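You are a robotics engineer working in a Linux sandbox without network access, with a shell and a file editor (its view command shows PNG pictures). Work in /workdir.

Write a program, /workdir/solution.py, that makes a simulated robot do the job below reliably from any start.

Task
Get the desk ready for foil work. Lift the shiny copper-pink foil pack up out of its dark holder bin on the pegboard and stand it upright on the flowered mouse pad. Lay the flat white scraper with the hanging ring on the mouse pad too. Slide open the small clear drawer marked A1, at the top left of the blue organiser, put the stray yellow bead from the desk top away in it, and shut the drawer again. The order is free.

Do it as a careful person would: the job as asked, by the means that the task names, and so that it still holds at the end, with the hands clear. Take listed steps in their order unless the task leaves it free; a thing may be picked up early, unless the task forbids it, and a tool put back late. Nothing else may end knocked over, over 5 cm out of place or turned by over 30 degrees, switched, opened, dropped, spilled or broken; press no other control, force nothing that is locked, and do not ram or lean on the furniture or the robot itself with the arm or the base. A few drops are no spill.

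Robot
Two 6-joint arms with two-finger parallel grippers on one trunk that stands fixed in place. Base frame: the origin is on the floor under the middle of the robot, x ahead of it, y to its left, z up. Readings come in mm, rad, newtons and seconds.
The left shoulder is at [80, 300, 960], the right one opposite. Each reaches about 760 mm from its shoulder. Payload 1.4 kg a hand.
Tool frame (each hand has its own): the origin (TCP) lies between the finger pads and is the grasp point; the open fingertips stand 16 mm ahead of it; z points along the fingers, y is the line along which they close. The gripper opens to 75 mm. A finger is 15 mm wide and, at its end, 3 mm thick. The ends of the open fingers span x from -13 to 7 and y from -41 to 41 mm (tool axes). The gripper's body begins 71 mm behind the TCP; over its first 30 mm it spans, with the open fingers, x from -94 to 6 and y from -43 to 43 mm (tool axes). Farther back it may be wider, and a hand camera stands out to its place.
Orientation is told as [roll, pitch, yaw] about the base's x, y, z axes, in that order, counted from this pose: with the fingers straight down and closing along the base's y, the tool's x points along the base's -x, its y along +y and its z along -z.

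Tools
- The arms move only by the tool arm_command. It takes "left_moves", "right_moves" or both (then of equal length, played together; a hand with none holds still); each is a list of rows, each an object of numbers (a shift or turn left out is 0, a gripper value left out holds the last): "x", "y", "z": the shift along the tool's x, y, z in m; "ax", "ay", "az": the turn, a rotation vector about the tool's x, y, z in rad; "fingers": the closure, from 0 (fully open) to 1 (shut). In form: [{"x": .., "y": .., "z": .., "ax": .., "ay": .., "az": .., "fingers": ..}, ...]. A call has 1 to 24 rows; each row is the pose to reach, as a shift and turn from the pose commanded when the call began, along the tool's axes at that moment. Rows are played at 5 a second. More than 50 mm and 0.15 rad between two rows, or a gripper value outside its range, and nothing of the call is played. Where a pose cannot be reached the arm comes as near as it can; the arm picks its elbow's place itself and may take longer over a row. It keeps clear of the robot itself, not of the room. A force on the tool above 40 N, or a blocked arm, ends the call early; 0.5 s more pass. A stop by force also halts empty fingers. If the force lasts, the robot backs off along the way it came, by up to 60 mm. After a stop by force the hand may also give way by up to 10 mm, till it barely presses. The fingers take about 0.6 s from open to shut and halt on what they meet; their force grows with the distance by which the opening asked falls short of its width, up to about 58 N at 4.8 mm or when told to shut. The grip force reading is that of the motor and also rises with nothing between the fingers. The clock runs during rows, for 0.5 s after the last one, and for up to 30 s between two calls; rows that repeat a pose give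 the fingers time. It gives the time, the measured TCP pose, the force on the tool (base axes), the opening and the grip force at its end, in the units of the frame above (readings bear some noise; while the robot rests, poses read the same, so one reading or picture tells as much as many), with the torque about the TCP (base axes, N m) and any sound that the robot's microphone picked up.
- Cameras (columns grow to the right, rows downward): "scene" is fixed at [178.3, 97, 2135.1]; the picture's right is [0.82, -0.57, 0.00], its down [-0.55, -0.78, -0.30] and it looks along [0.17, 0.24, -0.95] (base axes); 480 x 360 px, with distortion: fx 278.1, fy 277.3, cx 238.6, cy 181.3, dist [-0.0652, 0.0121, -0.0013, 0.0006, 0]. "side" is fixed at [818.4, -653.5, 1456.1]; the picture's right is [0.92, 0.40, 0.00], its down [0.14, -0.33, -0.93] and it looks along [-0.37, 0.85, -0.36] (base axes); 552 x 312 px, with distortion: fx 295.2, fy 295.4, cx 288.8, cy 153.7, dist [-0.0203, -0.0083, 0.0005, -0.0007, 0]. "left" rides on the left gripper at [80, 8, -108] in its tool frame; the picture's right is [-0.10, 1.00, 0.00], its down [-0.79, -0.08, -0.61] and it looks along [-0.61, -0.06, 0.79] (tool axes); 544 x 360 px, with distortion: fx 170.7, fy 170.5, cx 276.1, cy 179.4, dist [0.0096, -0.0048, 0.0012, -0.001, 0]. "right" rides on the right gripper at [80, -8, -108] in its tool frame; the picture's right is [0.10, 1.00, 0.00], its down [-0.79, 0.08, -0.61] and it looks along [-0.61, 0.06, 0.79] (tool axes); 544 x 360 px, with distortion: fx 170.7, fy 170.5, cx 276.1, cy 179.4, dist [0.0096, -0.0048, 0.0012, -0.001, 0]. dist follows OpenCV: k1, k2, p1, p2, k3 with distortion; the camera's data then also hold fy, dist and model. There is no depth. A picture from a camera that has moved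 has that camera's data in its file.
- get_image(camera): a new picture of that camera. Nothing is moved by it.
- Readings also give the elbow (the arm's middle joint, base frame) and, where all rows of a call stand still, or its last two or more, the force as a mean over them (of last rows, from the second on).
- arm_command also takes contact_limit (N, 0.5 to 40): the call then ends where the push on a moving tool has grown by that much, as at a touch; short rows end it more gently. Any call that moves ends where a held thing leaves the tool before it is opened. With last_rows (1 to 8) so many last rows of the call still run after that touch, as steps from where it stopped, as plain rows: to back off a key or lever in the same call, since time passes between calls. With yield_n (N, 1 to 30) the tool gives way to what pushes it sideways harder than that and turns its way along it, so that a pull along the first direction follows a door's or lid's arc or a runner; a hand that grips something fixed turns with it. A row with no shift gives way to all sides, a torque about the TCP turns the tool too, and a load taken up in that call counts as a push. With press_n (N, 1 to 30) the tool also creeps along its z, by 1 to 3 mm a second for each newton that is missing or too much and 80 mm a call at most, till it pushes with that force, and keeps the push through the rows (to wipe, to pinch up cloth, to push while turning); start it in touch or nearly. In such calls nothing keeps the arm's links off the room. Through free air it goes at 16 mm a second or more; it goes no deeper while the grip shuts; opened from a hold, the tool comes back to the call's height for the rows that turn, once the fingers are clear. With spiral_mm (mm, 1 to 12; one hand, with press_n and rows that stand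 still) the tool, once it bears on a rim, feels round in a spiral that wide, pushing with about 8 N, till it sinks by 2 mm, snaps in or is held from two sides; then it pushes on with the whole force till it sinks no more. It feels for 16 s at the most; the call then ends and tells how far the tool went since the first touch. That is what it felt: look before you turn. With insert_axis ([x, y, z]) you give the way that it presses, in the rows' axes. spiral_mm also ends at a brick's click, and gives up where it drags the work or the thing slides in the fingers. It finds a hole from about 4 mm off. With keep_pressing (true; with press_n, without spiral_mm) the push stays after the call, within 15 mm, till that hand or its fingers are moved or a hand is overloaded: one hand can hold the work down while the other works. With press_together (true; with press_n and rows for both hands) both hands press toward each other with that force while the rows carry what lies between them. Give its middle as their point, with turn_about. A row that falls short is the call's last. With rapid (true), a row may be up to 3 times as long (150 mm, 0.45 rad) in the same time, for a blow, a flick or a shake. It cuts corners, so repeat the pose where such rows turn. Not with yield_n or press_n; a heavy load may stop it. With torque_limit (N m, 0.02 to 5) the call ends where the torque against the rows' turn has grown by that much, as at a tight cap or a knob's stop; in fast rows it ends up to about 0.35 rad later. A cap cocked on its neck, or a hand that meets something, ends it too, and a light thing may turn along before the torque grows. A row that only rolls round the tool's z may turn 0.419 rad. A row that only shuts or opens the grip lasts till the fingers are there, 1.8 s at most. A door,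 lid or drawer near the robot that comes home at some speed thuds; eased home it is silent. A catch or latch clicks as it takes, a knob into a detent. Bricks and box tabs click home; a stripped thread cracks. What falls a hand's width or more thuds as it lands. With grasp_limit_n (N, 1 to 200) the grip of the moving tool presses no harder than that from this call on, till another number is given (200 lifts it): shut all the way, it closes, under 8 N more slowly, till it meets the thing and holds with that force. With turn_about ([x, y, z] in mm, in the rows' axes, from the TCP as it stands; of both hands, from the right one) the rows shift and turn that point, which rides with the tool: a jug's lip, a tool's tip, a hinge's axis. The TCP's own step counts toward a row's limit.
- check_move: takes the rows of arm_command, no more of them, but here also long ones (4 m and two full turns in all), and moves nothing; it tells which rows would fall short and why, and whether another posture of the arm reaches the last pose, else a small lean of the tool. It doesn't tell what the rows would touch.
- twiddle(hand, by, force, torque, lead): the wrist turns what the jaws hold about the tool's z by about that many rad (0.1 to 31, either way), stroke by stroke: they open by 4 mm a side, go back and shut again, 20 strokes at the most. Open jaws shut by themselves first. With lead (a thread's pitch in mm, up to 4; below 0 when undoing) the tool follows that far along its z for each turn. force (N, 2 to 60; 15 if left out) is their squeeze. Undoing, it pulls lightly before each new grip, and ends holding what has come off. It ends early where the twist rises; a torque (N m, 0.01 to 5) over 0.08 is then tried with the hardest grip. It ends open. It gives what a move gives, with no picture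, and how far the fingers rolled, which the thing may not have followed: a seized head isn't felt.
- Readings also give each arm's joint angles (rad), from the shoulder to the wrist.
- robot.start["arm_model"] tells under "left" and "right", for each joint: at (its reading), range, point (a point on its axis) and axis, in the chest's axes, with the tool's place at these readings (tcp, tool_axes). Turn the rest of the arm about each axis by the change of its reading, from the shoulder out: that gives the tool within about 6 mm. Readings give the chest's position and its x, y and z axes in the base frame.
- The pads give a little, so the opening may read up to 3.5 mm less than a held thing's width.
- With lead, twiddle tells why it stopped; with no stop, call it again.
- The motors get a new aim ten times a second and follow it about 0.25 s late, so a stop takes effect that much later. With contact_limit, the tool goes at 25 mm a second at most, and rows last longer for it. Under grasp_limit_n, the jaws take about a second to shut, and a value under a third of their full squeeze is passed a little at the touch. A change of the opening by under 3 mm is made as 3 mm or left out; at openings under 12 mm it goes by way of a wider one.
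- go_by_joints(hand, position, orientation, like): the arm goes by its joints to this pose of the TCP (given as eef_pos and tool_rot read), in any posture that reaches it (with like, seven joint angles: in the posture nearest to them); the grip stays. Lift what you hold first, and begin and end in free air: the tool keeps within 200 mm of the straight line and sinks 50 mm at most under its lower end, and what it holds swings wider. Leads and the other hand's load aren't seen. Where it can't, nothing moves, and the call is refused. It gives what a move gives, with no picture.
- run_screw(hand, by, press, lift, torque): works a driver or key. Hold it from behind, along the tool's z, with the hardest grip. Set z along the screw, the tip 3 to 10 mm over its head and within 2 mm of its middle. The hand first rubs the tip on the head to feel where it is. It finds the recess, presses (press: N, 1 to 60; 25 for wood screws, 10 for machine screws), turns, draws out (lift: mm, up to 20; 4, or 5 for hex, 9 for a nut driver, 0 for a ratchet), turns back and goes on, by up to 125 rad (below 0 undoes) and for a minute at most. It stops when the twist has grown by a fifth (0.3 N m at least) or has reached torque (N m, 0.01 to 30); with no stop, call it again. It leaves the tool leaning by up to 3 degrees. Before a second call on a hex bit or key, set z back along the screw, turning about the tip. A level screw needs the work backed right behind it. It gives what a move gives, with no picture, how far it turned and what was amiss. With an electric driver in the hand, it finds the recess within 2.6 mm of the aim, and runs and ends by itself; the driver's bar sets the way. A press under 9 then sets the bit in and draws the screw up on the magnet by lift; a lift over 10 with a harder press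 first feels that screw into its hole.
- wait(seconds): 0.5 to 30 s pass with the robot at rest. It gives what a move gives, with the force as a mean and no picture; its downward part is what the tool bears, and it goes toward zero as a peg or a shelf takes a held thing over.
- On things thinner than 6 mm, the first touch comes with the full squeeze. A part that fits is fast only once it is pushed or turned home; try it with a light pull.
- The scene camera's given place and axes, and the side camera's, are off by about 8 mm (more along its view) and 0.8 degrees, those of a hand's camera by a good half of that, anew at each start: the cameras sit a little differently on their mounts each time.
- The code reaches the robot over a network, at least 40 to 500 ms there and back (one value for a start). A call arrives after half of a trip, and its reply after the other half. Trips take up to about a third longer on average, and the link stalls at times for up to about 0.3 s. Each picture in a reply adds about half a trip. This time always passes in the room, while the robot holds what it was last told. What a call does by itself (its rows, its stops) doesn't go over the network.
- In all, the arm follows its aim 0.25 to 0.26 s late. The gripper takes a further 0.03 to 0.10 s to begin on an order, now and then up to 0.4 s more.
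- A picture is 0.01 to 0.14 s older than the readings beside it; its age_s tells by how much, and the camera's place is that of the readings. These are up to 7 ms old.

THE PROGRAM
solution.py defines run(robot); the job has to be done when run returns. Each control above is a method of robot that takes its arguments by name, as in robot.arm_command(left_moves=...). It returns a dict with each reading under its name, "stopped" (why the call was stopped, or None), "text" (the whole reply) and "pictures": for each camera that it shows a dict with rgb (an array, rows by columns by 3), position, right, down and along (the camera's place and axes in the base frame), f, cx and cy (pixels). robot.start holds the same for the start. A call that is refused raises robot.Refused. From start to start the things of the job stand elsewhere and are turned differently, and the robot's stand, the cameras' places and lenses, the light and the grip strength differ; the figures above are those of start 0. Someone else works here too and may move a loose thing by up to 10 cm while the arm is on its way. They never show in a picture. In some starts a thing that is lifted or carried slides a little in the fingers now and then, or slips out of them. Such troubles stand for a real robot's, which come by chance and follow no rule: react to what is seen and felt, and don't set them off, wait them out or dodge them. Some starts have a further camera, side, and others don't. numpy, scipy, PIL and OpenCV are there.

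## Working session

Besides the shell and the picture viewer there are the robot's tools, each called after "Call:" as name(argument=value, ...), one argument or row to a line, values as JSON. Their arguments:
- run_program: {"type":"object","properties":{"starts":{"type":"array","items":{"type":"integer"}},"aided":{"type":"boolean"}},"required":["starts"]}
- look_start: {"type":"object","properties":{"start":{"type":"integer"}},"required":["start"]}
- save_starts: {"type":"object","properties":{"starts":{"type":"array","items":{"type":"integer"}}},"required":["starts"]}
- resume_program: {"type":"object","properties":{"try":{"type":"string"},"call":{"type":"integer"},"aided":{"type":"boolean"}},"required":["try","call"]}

Start 0 reads:
clock: 0.0
left_eef_pos: [398.3, 301.1, 884.8]
left_tool_rot: [-0.005, -0.007, 0.0]
left_contact_force: [-0.6, 1.1, -0.6]
left_torque: [-0.04, -0.03, -0.03]
left_width: 75.0
left_grip_force: 0.1
left_joint angles: [-0.005, 0.466, 0.0, 1.627, 1.042, 1.566, -0.005]
left_elbow: [199.3, 301.0, 1195.9]
right_eef_pos: [396.1, -299.1, 884.1]
right_tool_rot: [-0.004, 0.004, 0.011]
right_contact_force: [-1.1, 0.5, 0.5]
right_torque: [-0.01, 0.0, 0.04]
right_width: 75.0
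right_grip_force: 0.0
right_joint angles: [0.005, 0.468, 0.0, 1.63, 1.047, 1.574, -0.005]
right_elbow: [198.9, -299.1, 1196.1]
chest position: [-0.0, -0.0, 959.9]
chest axes: [[1.0, 0.0, 0.0], [0.0, 1.0, 0.0], [0.0, 0.0, 1.0]]
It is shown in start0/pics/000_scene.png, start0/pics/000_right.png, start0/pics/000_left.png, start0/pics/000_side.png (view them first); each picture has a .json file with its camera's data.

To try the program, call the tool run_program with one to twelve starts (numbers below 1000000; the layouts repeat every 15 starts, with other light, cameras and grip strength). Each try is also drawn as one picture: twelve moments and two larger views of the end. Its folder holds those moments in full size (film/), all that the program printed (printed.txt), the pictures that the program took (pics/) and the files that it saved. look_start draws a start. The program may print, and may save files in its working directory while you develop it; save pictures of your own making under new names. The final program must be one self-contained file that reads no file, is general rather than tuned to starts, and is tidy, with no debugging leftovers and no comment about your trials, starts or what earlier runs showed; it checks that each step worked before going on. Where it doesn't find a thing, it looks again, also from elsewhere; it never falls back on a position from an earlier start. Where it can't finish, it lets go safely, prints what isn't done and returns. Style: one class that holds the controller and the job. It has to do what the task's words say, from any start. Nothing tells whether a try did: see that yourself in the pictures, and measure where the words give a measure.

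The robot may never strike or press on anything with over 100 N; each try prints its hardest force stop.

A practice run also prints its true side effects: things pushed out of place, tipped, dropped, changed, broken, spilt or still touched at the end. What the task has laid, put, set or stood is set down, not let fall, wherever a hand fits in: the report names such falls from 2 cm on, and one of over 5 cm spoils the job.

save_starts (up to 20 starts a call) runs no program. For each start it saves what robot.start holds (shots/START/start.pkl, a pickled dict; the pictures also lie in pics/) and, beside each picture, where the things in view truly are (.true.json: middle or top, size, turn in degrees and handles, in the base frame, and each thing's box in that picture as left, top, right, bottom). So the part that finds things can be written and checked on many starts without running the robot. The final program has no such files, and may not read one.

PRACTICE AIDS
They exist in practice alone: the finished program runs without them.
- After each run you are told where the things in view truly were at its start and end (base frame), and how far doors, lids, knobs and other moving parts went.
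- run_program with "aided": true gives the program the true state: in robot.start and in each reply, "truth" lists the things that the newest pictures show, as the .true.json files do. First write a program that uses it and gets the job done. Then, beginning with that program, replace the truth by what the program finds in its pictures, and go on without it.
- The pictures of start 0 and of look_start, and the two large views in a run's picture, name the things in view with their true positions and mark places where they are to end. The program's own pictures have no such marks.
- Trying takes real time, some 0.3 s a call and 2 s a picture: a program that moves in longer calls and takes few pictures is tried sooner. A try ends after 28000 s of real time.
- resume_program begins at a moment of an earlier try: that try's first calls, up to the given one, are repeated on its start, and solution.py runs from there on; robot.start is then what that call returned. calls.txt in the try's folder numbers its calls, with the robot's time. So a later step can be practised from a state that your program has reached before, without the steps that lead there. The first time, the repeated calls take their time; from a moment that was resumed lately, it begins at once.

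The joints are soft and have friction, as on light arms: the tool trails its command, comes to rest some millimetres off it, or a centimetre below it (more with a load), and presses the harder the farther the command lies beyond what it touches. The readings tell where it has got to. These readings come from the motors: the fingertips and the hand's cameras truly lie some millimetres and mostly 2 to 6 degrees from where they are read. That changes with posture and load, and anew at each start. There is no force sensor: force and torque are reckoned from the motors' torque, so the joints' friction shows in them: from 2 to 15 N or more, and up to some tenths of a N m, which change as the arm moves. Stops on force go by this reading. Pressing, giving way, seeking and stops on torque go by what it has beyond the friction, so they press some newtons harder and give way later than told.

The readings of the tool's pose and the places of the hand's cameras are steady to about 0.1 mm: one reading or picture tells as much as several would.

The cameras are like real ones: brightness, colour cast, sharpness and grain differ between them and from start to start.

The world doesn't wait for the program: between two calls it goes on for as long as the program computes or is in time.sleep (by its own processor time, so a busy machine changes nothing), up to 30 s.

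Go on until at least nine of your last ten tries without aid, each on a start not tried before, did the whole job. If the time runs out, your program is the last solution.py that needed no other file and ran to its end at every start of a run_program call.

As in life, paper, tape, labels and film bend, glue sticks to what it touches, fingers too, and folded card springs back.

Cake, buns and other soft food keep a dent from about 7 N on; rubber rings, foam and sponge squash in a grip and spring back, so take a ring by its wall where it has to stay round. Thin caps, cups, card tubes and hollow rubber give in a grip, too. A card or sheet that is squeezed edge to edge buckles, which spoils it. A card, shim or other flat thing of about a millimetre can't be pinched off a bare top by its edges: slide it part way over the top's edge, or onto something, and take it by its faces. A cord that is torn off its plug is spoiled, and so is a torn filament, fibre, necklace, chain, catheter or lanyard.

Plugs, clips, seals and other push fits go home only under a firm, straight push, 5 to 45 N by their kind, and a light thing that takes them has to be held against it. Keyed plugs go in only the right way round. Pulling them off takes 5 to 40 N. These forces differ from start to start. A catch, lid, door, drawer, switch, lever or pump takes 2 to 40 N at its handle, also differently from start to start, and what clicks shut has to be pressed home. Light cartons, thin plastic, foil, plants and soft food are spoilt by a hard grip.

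```bash
cd /workdir; ls -laR . | head -50; cat start0/pics/*.json; nproc; free -g; python3 -V; pip list 2>/dev/null
```

```text
.:
total 16
drwxr-xr-x  4 agent agent 4096 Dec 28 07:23 .
drwxr-xr-x 22 root  root  4096 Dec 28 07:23 ..
drwxr-xr-x  2 agent agent 4096 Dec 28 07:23 pics
drwxr-xr-x  3 agent agent 4096 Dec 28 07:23 start0

./pics:
total 8
drwxr-xr-x 2 agent agent 4096 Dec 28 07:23 .
drwxr-xr-x 4 agent agent 4096 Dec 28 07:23 ..

./start0:
total 12
drwxr-xr-x 3 agent agent 4096 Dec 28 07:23 .
drwxr-xr-x 4 agent agent 4096 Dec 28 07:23 ..
drwxr-xr-x 2 agent agent 4096 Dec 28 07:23 pics

./start0/pics:
total 1196
drwxr-xr-x 2 agent agent   4096 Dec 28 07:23 .
drwxr-xr-x 3 agent agent   4096 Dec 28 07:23 ..
-rw-r--r-- 1 agent agent    275 Jan  1  1970 000_left.json
-rw-r--r-- 1 agent agent 264231 Jan  1  1970 000_left.png
-rw-r--r-- 1 agent agent    275 Jan  1  1970 000_right.json
-rw-r--r-- 1 agent agent 315879 Jan  1  1970 000_right.png
-rw-r--r-- 1 agent agent    271 Jan  1  1970 000_scene.json
-rw-r--r-- 1 agent agent 317420 Jan  1  1970 000_scene.png
-rw-r--r-- 1 agent agent    276 Jan  1  1970 000_side.json
-rw-r--r-- 1 agent agent 291159 Jan  1  1970 000_side.png
{"position": [317.5, 309.2, 992.4], "right": [0.0974, 0.9953, -0.0045], "down": [0.7838, -0.0739, 0.6165], "along": [0.6133, -0.0636, -0.7873], "f": 170.7, "cx": 276.1, "cy": 179.4, "fy": 170.5, "dist": [0.0096, -0.0048, 0.0012, -0.001, 0], "model": "radial", "age_s": 0.039}{"position": [317.3, -307.7, 991.5], "right": [-0.1085, 0.9941, -0.0025], "down": [0.7889, 0.0876, 0.6083], "along": [0.6048, 0.0641, -0.7938], "f": 170.7, "cx": 276.1, "cy": 179.4, "fy": 170.5, "dist": [0.0096, -0.0048, 0.0012, -0.001, 0], "model": "radial", "age_s": 0.045}{"position": [178.3, 97.0, 2135.1], "right": [0.82, -0.5723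, 0.0], "down": [-0.5466, -0.7831, -0.2966], "along": [0.1697, 0.2432, -0.955], "f": 278.1, "cx": 238.6, "cy": 181.3, "fy": 277.3, "dist": [-0.0652, 0.0121, -0.0013, 0.0006, 0], "model": "radial", "age_s": 0.038}{"position": [818.4, -653.5, 1456.1], "right": [0.9163, 0.4004, 0.0], "down": [0.1443, -0.3302, -0.9328], "along": [-0.3735, 0.8548, -0.3604], "f": 295.2, "cx": 288.8, "cy": 153.7, "fy": 295.4, "dist": [-0.0203, -0.0083, 0.0005, -0.0007, 0], "model": "radial", "age_s": 0.044}2
               total        used        free      shared  buff/cache   available
Mem:               3           0           3           0           0           3
Swap:              0           0           0
Python 3.13.15
```

View /workdir/start0/pics/000_scene.png

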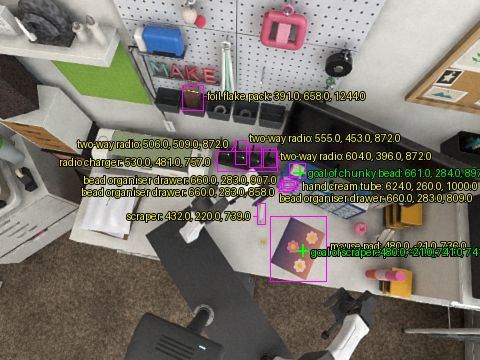

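View /workdir/start0/pics/000_right.png

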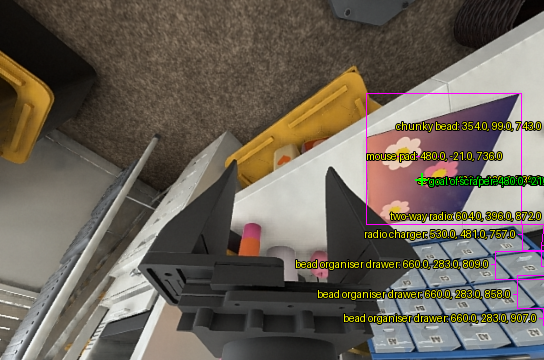

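View /workdir/start0/pics/000_left.png

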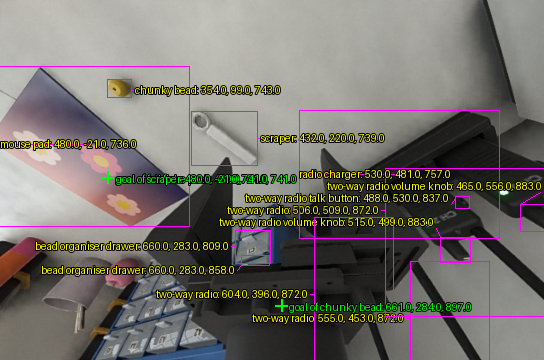

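View /workdir/start0/pics/000_side.png

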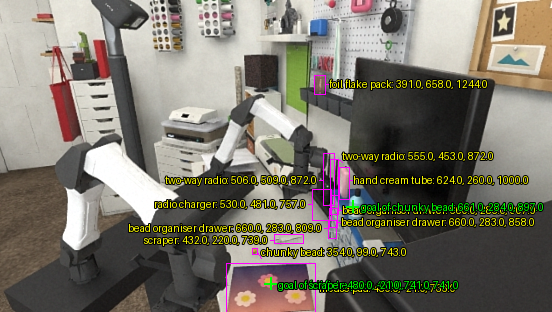

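Call:
save_starts(
  starts=[0,1,2,3,4,5,6,7,8,9,10,11,12,13,14,15,16,17,18,19],
)

```text
shots/0: start.pkl, pics/000_scene.true.json, pics/000_right.true.json, pics/000_left.true.json, pics/000_side.true.json
shots/1: start.pkl, pics/000_scene.true.json, pics/000_right.true.json, pics/000_left.true.json, pics/000_side.true.json
shots/2: start.pkl, pics/000_scene.true.json, pics/000_right.true.json, pics/000_left.true.json, pics/000_side.true.json
shots/3: start.pkl, pics/000_scene.true.json, pics/000_right.true.json, pics/000_left.true.json, pics/000_side.true.json
shots/4: start.pkl, pics/000_scene.true.json, pics/000_right.true.json, pics/000_left.true.json, pics/000_side.true.json
shots/5: start.pkl, pics/000_scene.true.json, pics/000_right.true.json, pics/000_left.true.json, pics/000_side.true.json
shots/6: start.pkl, pics/000_scene.true.json, pics/000_right.true.json, pics/000_left.true.json, pics/000_side.true.json
shots/7: start.pkl, pics/000_scene.true.json, pics/000_right.true.json, pics/000_left.true.json, pics/000_side.true.json
shots/8: start.pkl, pics/000_scene.true.json, pics/000_right.true.json, pics/000_left.true.json, pics/000_side.true.json
shots/9: start.pkl, pics/000_scene.true.json, pics/000_right.true.json, pics/000_left.true.json, pics/000_side.true.json
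shots/10: start.pkl, pics/000_scene.true.json, pics/000_right.true.json, pics/000_left.true.json, pics/000_side.true.json
shots/11: start.pkl, pics/000_scene.true.json, pics/000_right.true.json, pics/000_left.true.json, pics/000_side.true.json
shots/12: start.pkl, pics/000_scene.true.json, pics/000_right.true.json, pics/000_left.true.json, pics/000_side.true.json
shots/13: start.pkl, pics/000_scene.true.json, pics/000_right.true.json, pics/000_left.true.json, pics/000_side.true.json
shots/14: start.pkl, pics/000_scene.true.json, pics/000_right.true.json, pics/000_left.true.json, pics/000_side.true.json
shots/15: start.pkl, pics/000_scene.true.json, pics/000_right.true.json, pics/000_left.true.json, pics/000_side.true.json
shots/16: start.pkl, pics/000_scene.true.json, pics/000_right.true.json, pics/000_left.true.json, pics/000_side.true.json
shots/17: start.pkl, pics/000_scene.true.json, pics/000_right.true.json, pics/000_left.true.json, pics/000_side.true.json
shots/18: start.pkl, pics/000_scene.true.json, pics/000_right.true.json, pics/000_left.true.json, pics/000_side.true.json
shots/19: start.pkl, pics/000_scene.true.json, pics/000_right.true.json, pics/000_left.true.json, pics/000_side.true.json
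```

```bash
cd /workdir; ls shots/0 shots/0/pics; for c in scene left right side; do echo $c; cat shots/0/pics/000_$c.true.json; echo; done; python3 -c "
import pickle
d=pickle.load(open('shots/0/start.pkl','rb'))
for k,v in d.items():
    if k!='pictures': print(k,':',v)
for k,v in d['pictures'].items(): print(k,{a:(b if a!='rgb' else b.shape) for a,b in v.items()})
import cv2,scipy,numpy;print(cv2.__version__,scipy.__version__,numpy.__version__)
"; python3 -c "import matplotlib"; python3 -c "import sklearn"; python3 -c "import torch"; which gcc
```

```text
shots/0:
pics
start.pkl

shots/0/pics:
000_left.json
000_left.png
000_left.true.json
000_right.json
000_right.png
000_right.true.json
000_scene.json
000_scene.png
000_scene.true.json
000_side.json
000_side.png
000_side.true.json
scene
{"time_s": 0.0, "things": [{"name": "foil flake pack", "centre": [391.0, 658.0, 1244.0], "size": [60.0, 25.0, 130.0], "yaw": -45.0, "tilt": 0, "foot_top_z": [1179.0, 1309.0], "box": [182, 85, 203, 110]}, {"name": "mouse pad", "centre": [480.0, -21.0, 736.0], "size": [250.0, 190.0, 3.0], "yaw": -152.0, "tilt": 0, "foot_top_z": [735.0, 738.0], "box": [270, 216, 326, 281]}, {"name": "scraper", "centre": [432.0, 220.0, 739.0], "size": [32.0, 8.0, 117.0], "yaw": -45.0, "tilt": 90, "foot_top_z": [735.0, 743.0], "box": [257, 203, 265, 224]}, {"name": "bead organiser drawer", "centre": [660.0, 283.0, 907.0], "handles": [[591.0, 245.0, 909.0]], "moves": "slides", "axis": [-0.87, -0.48, 0.0], "now": 0.0, "shut_open": [0.0, 101.0], "box": [283, 176, 298, 186]}, {"name": "chunky bead", "centre": [354.0, 99.0, 743.0], "size": [21.0, 21.0, 17.0], "yaw": -147.0, "tilt": 0, "foot_top_z": [735.0, 752.0]}, {"name": "bead organiser top row first drawer", "top": [661.0, 284.0, 897.0], "size": [62.0, 132.0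], "yaw": -61.0}, {"name": "two-way radio", "centre": [555.0, 453.0, 872.0], "size": [52.0, 32.0, 250.0], "yaw": -49.0, "tilt": 0, "foot_top_z": [747.0, 997.0], "box": [249, 144, 261, 167]}, {"name": "two-way radio volume knob", "centre": [515.0, 499.0, 883.0], "handles": [[515.0, 499.0, 886.0]], "moves": "turns", "axis": [0.0, 0.0, -1.0], "pivot": [515.0, 499.0, 872.0], "now": 0.0, "shut_open": [0.0, 120.0]}, {"name": "two-way radio", "centre": [604.0, 396.0, 872.0], "size": [52.0, 32.0, 250.0], "yaw": -49.0, "tilt": 0, "foot_top_z": [747.0, 997.0], "box": [263, 148, 276, 167]}, {"name": "two-way radio", "centre": [506.0, 509.0, 872.0], "size": [52.0, 32.0, 250.0], "yaw": -49.0, "tilt": 0, "foot_top_z": [747.0, 997.0], "box": [235, 140, 246, 164]}, {"name": "two-way radio talk button", "centre": [488.0, 530.0, 837.0], "handles": [[486.0, 532.0, 837.0]], "moves": "slides", "axis": [0.66, -0.75, 0.0], "now": -0.0, "shut_open": [0.0, 3.0]}, {"name": "hand cream tube", "centre": [624.0, 260.0, 1000.0], "size": [52.0, 22.0, 100.0], "yaw": -61.0, "tilt": 0, "foot_top_z": [950.0, 1050.0], "box": [289, 163, 305, 177]}, {"name": "radio charger", "centre": [530.0, 481.0, 757.0], "size": [309.0, 75.0, 45.0], "yaw": -49.0, "tilt": 0, "foot_top_z": [735.0, 780.0], "box": [217, 151, 277, 171]}, {"name": "two-way radio volume knob", "centre": [465.0, 556.0, 883.0], "handles": [[465.0, 556.0, 886.0]], "moves": "turns", "axis": [0.0, 0.0, -1.0], "pivot": [465.0, 556.0, 872.0], "now": 0.0, "shut_open": [0.0, 120.0]}, {"name": "bead organiser drawer", "centre": [660.0, 283.0, 858.0], "handles": [[591.0, 245.0, 859.0]], "moves": "slides", "axis": [-0.87, -0.48, 0.0], "now": 0.0, "shut_open": [0.0, 101.0], "box": [281, 180, 296, 188]}, {"name": "bead organiser drawer", "centre": [660.0, 283.0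, 809.0], "handles": [[591.0, 245.0, 810.0]], "moves": "slides", "axis": [-0.87, -0.48, 0.0], "now": 0.0, "shut_open": [0.0, 101.0], "box": [279, 182, 294, 191]}]}
left
{"time_s": 0.0, "things": [{"name": "foil flake pack", "centre": [391.0, 658.0, 1244.0], "size": [60.0, 25.0, 130.0], "yaw": -45.0, "tilt": 0, "foot_top_z": [1179.0, 1309.0]}, {"name": "mouse pad", "centre": [480.0, -21.0, 736.0], "size": [250.0, 190.0, 3.0], "yaw": -152.0, "tilt": 0, "foot_top_z": [735.0, 738.0], "box": [-11, 66, 189, 226]}, {"name": "scraper", "centre": [432.0, 220.0, 739.0], "size": [32.0, 8.0, 117.0], "yaw": -45.0, "tilt": 90, "foot_top_z": [735.0, 743.0], "box": [191, 111, 257, 165]}, {"name": "bead organiser drawer", "centre": [660.0, 283.0, 907.0], "handles": [[591.0, 245.0, 909.0]], "moves": "slides", "axis": [-0.87, -0.48, 0.0], "now": 0.0, "shut_open": [0.0, 101.0]}, {"name": "chunky bead", "centre": [354.0, 99.0, 743.0], "size": [21.0, 21.0, 17.0], "yaw": -147.0, "tilt": 0, "foot_top_z": [735.0, 752.0], "box": [107, 79, 131, 97]}, {"name": "bead organiser top row first drawer", "top": [661.0, 284.0, 897.0], "size": [62.0, 132.0], "yaw": -61.0}, {"name": "two-way radio", "centre": [555.0, 453.0, 872.0], "size": [52.0, 32.0, 250.0], "yaw": -49.0, "tilt": 0, "foot_top_z": [747.0, 997.0], "box": [410, 261, 489, 371]}, {"name": "two-way radio volume knob", "centre": [515.0, 499.0, 883.0], "handles": [[515.0, 499.0, 886.0]], "moves": "turns", "axis": [0.0, 0.0, -1.0], "pivot": [515.0, 499.0, 872.0], "now": 0.0, "shut_open": [0.0, 120.0], "box": [440, 237, 470, 262]}, {"name": "two-way radio", "centre": [604.0, 396.0, 872.0], "size": [52.0, 32.0, 250.0], "yaw": -49.0, "tilt": 0, "foot_top_z": [747.0, 997.0], "box": [314, 217, 393, 371]}, {"name": "two-way radio", "centre": [506.0, 509.0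, 872.0], "size": [52.0, 32.0, 250.0], "yaw": -49.0, "tilt": 0, "foot_top_z": [747.0, 997.0], "box": [385, 168, 560, 316]}, {"name": "two-way radio talk button", "centre": [488.0, 530.0, 837.0], "handles": [[486.0, 532.0, 837.0]], "moves": "slides", "axis": [0.66, -0.75, 0.0], "now": -0.0, "shut_open": [0.0, 3.0], "box": [455, 196, 469, 208]}, {"name": "hand cream tube", "centre": [624.0, 260.0, 1000.0], "size": [52.0, 22.0, 100.0], "yaw": -61.0, "tilt": 0, "foot_top_z": [950.0, 1050.0]}, {"name": "radio charger", "centre": [530.0, 481.0, 757.0], "size": [309.0, 75.0, 45.0], "yaw": -49.0, "tilt": 0, "foot_top_z": [735.0, 780.0], "box": [299, 110, 499, 238]}, {"name": "two-way radio volume knob", "centre": [465.0, 556.0, 883.0], "handles": [[465.0, 556.0, 886.0]], "moves": "turns", "axis": [0.0, 0.0, -1.0], "pivot": [465.0, 556.0, 872.0], "now": 0.0, "shut_open": [0.0, 120.0], "box": [520, 204, 560, 231]}, {"name": "bead organiser drawer", "centre": [660.0, 283.0, 858.0], "handles": [[591.0, 245.0, 859.0]], "moves": "slides", "axis": [-0.87, -0.48, 0.0], "now": 0.0, "shut_open": [0.0, 101.0], "box": [241, 255, 269, 265]}, {"name": "bead organiser drawer", "centre": [660.0, 283.0, 809.0], "handles": [[591.0, 245.0, 810.0]], "moves": "slides", "axis": [-0.87, -0.48, 0.0], "now": 0.0, "shut_open": [0.0, 101.0], "box": [235, 230, 270, 263]}]}
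right
{"time_s": 0.0, "things": [{"name": "foil flake pack", "centre": [391.0, 658.0, 1244.0], "size": [60.0, 25.0, 130.0], "yaw": -45.0, "tilt": 0, "foot_top_z": [1179.0, 1309.0]}, {"name": "mouse pad", "centre": [480.0, -21.0, 736.0], "size": [250.0, 190.0, 3.0], "yaw": -152.0, "tilt": 0, "foot_top_z": [735.0, 738.0], "box": [366, 93, 521, 224]}, {"name": "scraper", "centre": [432.0, 220.0, 739.0], "size": [32.0, 8.0, 117.0], "yaw": -45.0, "tilt": 90, "foot_top_z": [735.0, 743.0], "box": [547, 158, 560, 198]}, {"name": "bead organiser drawer", "centre": [660.0, 283.0, 907.0], "handles": [[591.0, 245.0, 909.0]], "moves": "slides", "axis": [-0.87, -0.48, 0.0], "now": 0.0, "shut_open": [0.0, 101.0], "box": [543, 308, 557, 325]}, {"name": "chunky bead", "centre": [354.0, 99.0, 743.0], "size": [21.0, 21.0, 17.0], "yaw": -147.0, "tilt": 0, "foot_top_z": [735.0, 752.0], "box": [545, 119, 560, 135]}, {"name": "bead organiser top row first drawer", "top": [661.0, 284.0, 897.0], "size": [62.0, 132.0], "yaw": -61.0}, {"name": "two-way radio", "centre": [555.0, 453.0, 872.0], "size": [52.0, 32.0, 250.0], "yaw": -49.0, "tilt": 0, "foot_top_z": [747.0, 997.0]}, {"name": "two-way radio volume knob", "centre": [515.0, 499.0, 883.0], "handles": [[515.0, 499.0, 886.0]], "moves": "turns", "axis": [0.0, 0.0, -1.0], "pivot": [515.0, 499.0, 872.0], "now": 0.0, "shut_open": [0.0, 120.0]}, {"name": "two-way radio", "centre": [604.0, 396.0, 872.0], "size": [52.0, 32.0, 250.0], "yaw": -49.0, "tilt": 0, "foot_top_z": [747.0, 997.0], "box": [541, 245, 560, 266]}, {"name": "two-way radio", "centre": [506.0, 509.0, 872.0], "size": [52.0, 32.0, 250.0], "yaw": -49.0, "tilt": 0, "foot_top_z": [747.0, 997.0]}, {"name": "two-way radio talk button", "centre": [488.0, 530.0, 837.0], "handles": [[486.0, 532.0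, 837.0]], "moves": "slides", "axis": [0.66, -0.75, 0.0], "now": -0.0, "shut_open": [0.0, 3.0]}, {"name": "hand cream tube", "centre": [624.0, 260.0, 1000.0], "size": [52.0, 22.0, 100.0], "yaw": -61.0, "tilt": 0, "foot_top_z": [950.0, 1050.0]}, {"name": "radio charger", "centre": [530.0, 481.0, 757.0], "size": [309.0, 75.0, 45.0], "yaw": -49.0, "tilt": 0, "foot_top_z": [735.0, 780.0], "box": [522, 224, 560, 250]}, {"name": "two-way radio volume knob", "centre": [465.0, 556.0, 883.0], "handles": [[465.0, 556.0, 886.0]], "moves": "turns", "axis": [0.0, 0.0, -1.0], "pivot": [465.0, 556.0, 872.0], "now": 0.0, "shut_open": [0.0, 120.0]}, {"name": "bead organiser drawer", "centre": [660.0, 283.0, 858.0], "handles": [[591.0, 245.0, 859.0]], "moves": "slides", "axis": [-0.87, -0.48, 0.0], "now": 0.0, "shut_open": [0.0, 101.0], "box": [517, 275, 559, 308]}, {"name": "bead organiser drawer", "centre": [660.0, 283.0, 809.0], "handles": [[591.0, 245.0, 810.0]], "moves": "slides", "axis": [-0.87, -0.48, 0.0], "now": 0.0, "shut_open": [0.0, 101.0], "box": [495, 251, 555, 279]}]}
side
{"time_s": 0.0, "things": [{"name": "foil flake pack", "centre": [391.0, 658.0, 1244.0], "size": [60.0, 25.0, 130.0], "yaw": -45.0, "tilt": 0, "foot_top_z": [1179.0, 1309.0], "box": [314, 75, 325, 94]}, {"name": "mouse pad", "centre": [480.0, -21.0, 736.0], "size": [250.0, 190.0, 3.0], "yaw": -152.0, "tilt": 0, "foot_top_z": [735.0, 738.0], "box": [226, 263, 315, 315]}, {"name": "scraper", "centre": [432.0, 220.0, 739.0], "size": [32.0, 8.0, 117.0], "yaw": -45.0, "tilt": 90, "foot_top_z": [735.0, 743.0], "box": [274, 234, 303, 243]}, {"name": "bead organiser drawer", "centre": [660.0, 283.0, 907.0], "handles": [[591.0, 245.0, 909.0]], "moves": "slides", "axis": [-0.87, -0.48, 0.0], "now": 0.0, "shut_open":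 [0.0, 101.0], "box": [330, 195, 338, 214]}, {"name": "chunky bead", "centre": [354.0, 99.0, 743.0], "size": [21.0, 21.0, 17.0], "yaw": -147.0, "tilt": 0, "foot_top_z": [735.0, 752.0], "box": [252, 248, 257, 254]}, {"name": "bead organiser top row first drawer", "top": [661.0, 284.0, 897.0], "size": [62.0, 132.0], "yaw": -61.0}, {"name": "two-way radio", "centre": [555.0, 453.0, 872.0], "size": [52.0, 32.0, 250.0], "yaw": -49.0, "tilt": 0, "foot_top_z": [747.0, 997.0], "box": [330, 159, 338, 208]}, {"name": "two-way radio volume knob", "centre": [515.0, 499.0, 883.0], "handles": [[515.0, 499.0, 886.0]], "moves": "turns", "axis": [0.0, 0.0, -1.0], "pivot": [515.0, 499.0, 872.0], "now": 0.0, "shut_open": [0.0, 120.0]}, {"name": "two-way radio", "centre": [604.0, 396.0, 872.0], "size": [52.0, 32.0, 250.0], "yaw": -49.0, "tilt": 0, "foot_top_z": [747.0, 997.0]}, {"name": "two-way radio", "centre": [506.0, 509.0, 872.0], "size": [52.0, 32.0, 250.0], "yaw": -49.0, "tilt": 0, "foot_top_z": [747.0, 997.0], "box": [323, 153, 334, 205]}, {"name": "two-way radio talk button", "centre": [488.0, 530.0, 837.0], "handles": [[486.0, 532.0, 837.0]], "moves": "slides", "axis": [0.66, -0.75, 0.0], "now": -0.0, "shut_open": [0.0, 3.0]}, {"name": "hand cream tube", "centre": [624.0, 260.0, 1000.0], "size": [52.0, 22.0, 100.0], "yaw": -61.0, "tilt": 0, "foot_top_z": [950.0, 1050.0], "box": [339, 167, 349, 199]}, {"name": "radio charger", "centre": [530.0, 481.0, 757.0], "size": [309.0, 75.0, 45.0], "yaw": -49.0, "tilt": 0, "foot_top_z": [735.0, 780.0], "box": [312, 189, 331, 220]}, {"name": "two-way radio volume knob", "centre": [465.0, 556.0, 883.0], "handles": [[465.0, 556.0, 886.0]], "moves": "turns", "axis": [0.0, 0.0, -1.0], "pivot": [465.0, 556.0, 872.0], "now": 0.0, "shut_open": [0.0,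 120.0]}, {"name": "bead organiser drawer", "centre": [660.0, 283.0, 858.0], "handles": [[591.0, 245.0, 859.0]], "moves": "slides", "axis": [-0.87, -0.48, 0.0], "now": 0.0, "shut_open": [0.0, 101.0], "box": [329, 208, 337, 227]}, {"name": "bead organiser drawer", "centre": [660.0, 283.0, 809.0], "handles": [[591.0, 245.0, 810.0]], "moves": "slides", "axis": [-0.87, -0.48, 0.0], "now": 0.0, "shut_open": [0.0, 101.0], "box": [328, 220, 336, 238]}]}
stopped : None
text : clock: 0.0
left_eef_pos: [398.3, 301.1, 884.8]
left_tool_rot: [-0.005, -0.007, 0.0]
left_contact_force: [-0.6, 1.1, -0.6]
left_torque: [-0.04, -0.03, -0.03]
left_width: 75.0
left_grip_force: 0.1
left_joint angles: [-0.005, 0.466, 0.0, 1.627, 1.042, 1.566, -0.005]
left_elbow: [199.3, 301.0, 1195.9]
right_eef_pos: [396.1, -299.1, 884.1]
right_tool_rot: [-0.004, 0.004, 0.011]
right_contact_force: [-1.1, 0.5, 0.5]
right_torque: [-0.01, 0.0, 0.04]
right_width: 75.0
right_grip_force: 0.0
right_joint angles: [0.005, 0.468, 0.0, 1.63, 1.047, 1.574, -0.005]
right_elbow: [198.9, -299.1, 1196.1]
chest position: [-0.0, -0.0, 959.9]
chest axes: [[1.0, 0.0, 0.0], [0.0, 1.0, 0.0], [0.0, 0.0, 1.0]]
clock : 0.0
left_eef_pos : [398.3, 301.1, 884.8]
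left_tool_rot : [-0.005, -0.007, 0.0]
left_contact_force : [-0.6, 1.1, -0.6]
left_torque : [-0.04, -0.03, -0.03]
left_width : 75.0
left_grip_force : 0.1
left_joint angles : [-0.005, 0.466, 0.0, 1.627, 1.042, 1.566, -0.005]
left_elbow : [199.3, 301.0, 1195.9]
right_eef_pos : [396.1, -299.1, 884.1]
right_tool_rot : [-0.004, 0.004, 0.011]
right_contact_force : [-1.1, 0.5, 0.5]
right_torque : [-0.01, 0.0, 0.04]
right_width : 75.0
right_grip_force : 0.0
right_joint angles : [0.005, 0.468, 0.0, 1.63, 1.047, 1.574, -0.005]
right_elbow : [198.9, -299.1, 1196.1]
chest position : [-0.0, -0.0, 959.9]
chest axes : [[1.0, 0.0, 0.0], [0.0, 1.0, 0.0], [0.0, 0.0, 1.0]]
arm_model : {'left': {'at': [-0.00524, 0.46618, 0.0, 1.62734, 1.04179, 1.56521, -0.00611], 'range': [[-2.58309, 3.01942], [-1.53589, 2.05949], [0.0, 0.0], [0.03491, 3.05433], [-1.53589, 1.53589], [0.03491, 3.10669], [-2.05949, 2.05949]], 'point': [[60.0, 300.0, -40.9], [80.0, 300.1, 0.0], [80.0, 300.1, 0.0], [198.7, 300.7, 235.8], [440.9, 302.0, 165.5], [480.9, 302.2, 91.8], [441.6, 301.8, 56.2]], 'axis': [[0.0, 0.0, -1.0], [-0.0053, 1.0, 0.0], [0.0, 0.0, 0.0], [-0.0053, 1.0, 0.0], [-0.0053, 1.0, 0.0], [1.0, 0.0053, 0.0063], [-0.0064, 0.0055, 1.0]], 'slides': [False, False, False, False, False, False, False], 'tcp': [398.4, 301.1, -75.1], 'tool_axes': [[-1.0, 0.0007, -0.0064], [0.0008, 1.0, -0.0055], [0.0064, -0.0055, -1.0]]}, 'right': {'at': [0.00489, 0.46775, 0.0, 1.63031, 1.04702, 1.57429, -0.00524], 'range': [[-2.58309, 3.01942], [-1.53589, 2.05949], [0.0, 0.0], [0.03491, 3.05433], [-1.53589, 1.53589], [0.03491, 3.10669], [-2.05949, 2.05949]], 'point': [[60.0, -300.0, -40.9], [80.0, -299.9, 0.0], [80.0, -299.9, 0.0], [199.0, -299.3, 235.6], [440.9, -298.1, 164.2], [480.2, -297.9, 90.1], [440.6, -298.3, 54.9]], 'axis':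 [[0.0, 0.0, 1.0], [-0.0049, 1.0, 0.0], [0.0, 0.0, 0.0], [-0.0049, 1.0, 0.0], [-0.0049, 1.0, 0.0], [-1.0, -0.0049, 0.0035], [-0.0035, -0.0036, -1.0]], 'slides': [False, False, False, False, False, False, False], 'tcp': [396.1, -299.2, -75.9], 'tool_axes': [[-0.9999, -0.0101, 0.0035], [-0.0101, 0.9999, -0.0035], [-0.0035, -0.0036, -1.0]]}}
scene {'position': array([ 178.3,   97. , 2135.1]), 'right': array([ 0.82  , -0.5723,  0.    ]), 'down': array([-0.5466, -0.7831, -0.2966]), 'along': array([ 0.1697,  0.2432, -0.955 ]), 'f': 278.1, 'cx': 238.6, 'cy': 181.3, 'fy': 277.3, 'dist': array([-0.0652,  0.0121, -0.0013,  0.0006,  0.    ]), 'model': 'radial', 'age_s': 0.038, 'rgb': (360, 480, 3)}
right {'position': array([ 317.3, -307.7,  991.5]), 'right': array([-0.1085,  0.9941, -0.0025]), 'down': array([0.7889, 0.0876, 0.6083]), 'along': array([ 0.6048,  0.0641, -0.7938]), 'f': 170.7, 'cx': 276.1, 'cy': 179.4, 'fy': 170.5, 'dist': array([ 0.0096, -0.0048,  0.0012, -0.001 ,  0.    ]), 'model': 'radial', 'age_s': 0.045, 'rgb': (360, 544, 3)}
left {'position': array([317.5, 309.2, 992.4]), 'right': array([ 0.0974,  0.9953, -0.0045]), 'down': array([ 0.7838, -0.0739,  0.6165]), 'along': array([ 0.6133, -0.0636, -0.7873]), 'f': 170.7, 'cx': 276.1, 'cy': 179.4, 'fy': 170.5, 'dist': array([ 0.0096, -0.0048,  0.0012, -0.001 ,  0.    ]), 'model': 'radial', 'age_s': 0.039, 'rgb': (360, 544, 3)}
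side {'position': array([ 818.4, -653.5, 1456.1]), 'right': array([0.9163, 0.4004, 0.    ]), 'down': array([ 0.1443, -0.3302, -0.9328]), 'along': array([-0.3735,  0.8548, -0.3604]), 'f': 295.2, 'cx': 288.8, 'cy': 153.7, 'fy': 295.4, 'dist': array([-0.0203, -0.0083,  0.0005, -0.0007,  0.    ]), 'model': 'radial', 'age_s': 0.044, 'rgb': (312, 552, 3)}
4.12.0 1.16.1 2.3.5Traceback (most recent call last):
  File "<string>", line 1, in <module>
    import matplotlib
ModuleNotFoundError: No module named 'matplotlib'
Traceback (most recent call last):
  File "<string>", line 1, in <module>
    import sklearn
ModuleNotFoundError: No module named 'sklearn'
Traceback (most recent call last):
  File "<string>", line 1, in <module>
    import torch
ModuleNotFoundError: No module named 'torch'
which: no gcc in (/usr/local/sbin:/usr/local/bin:/usr/sbin:/usr/bin:/sbin:/bin)
```

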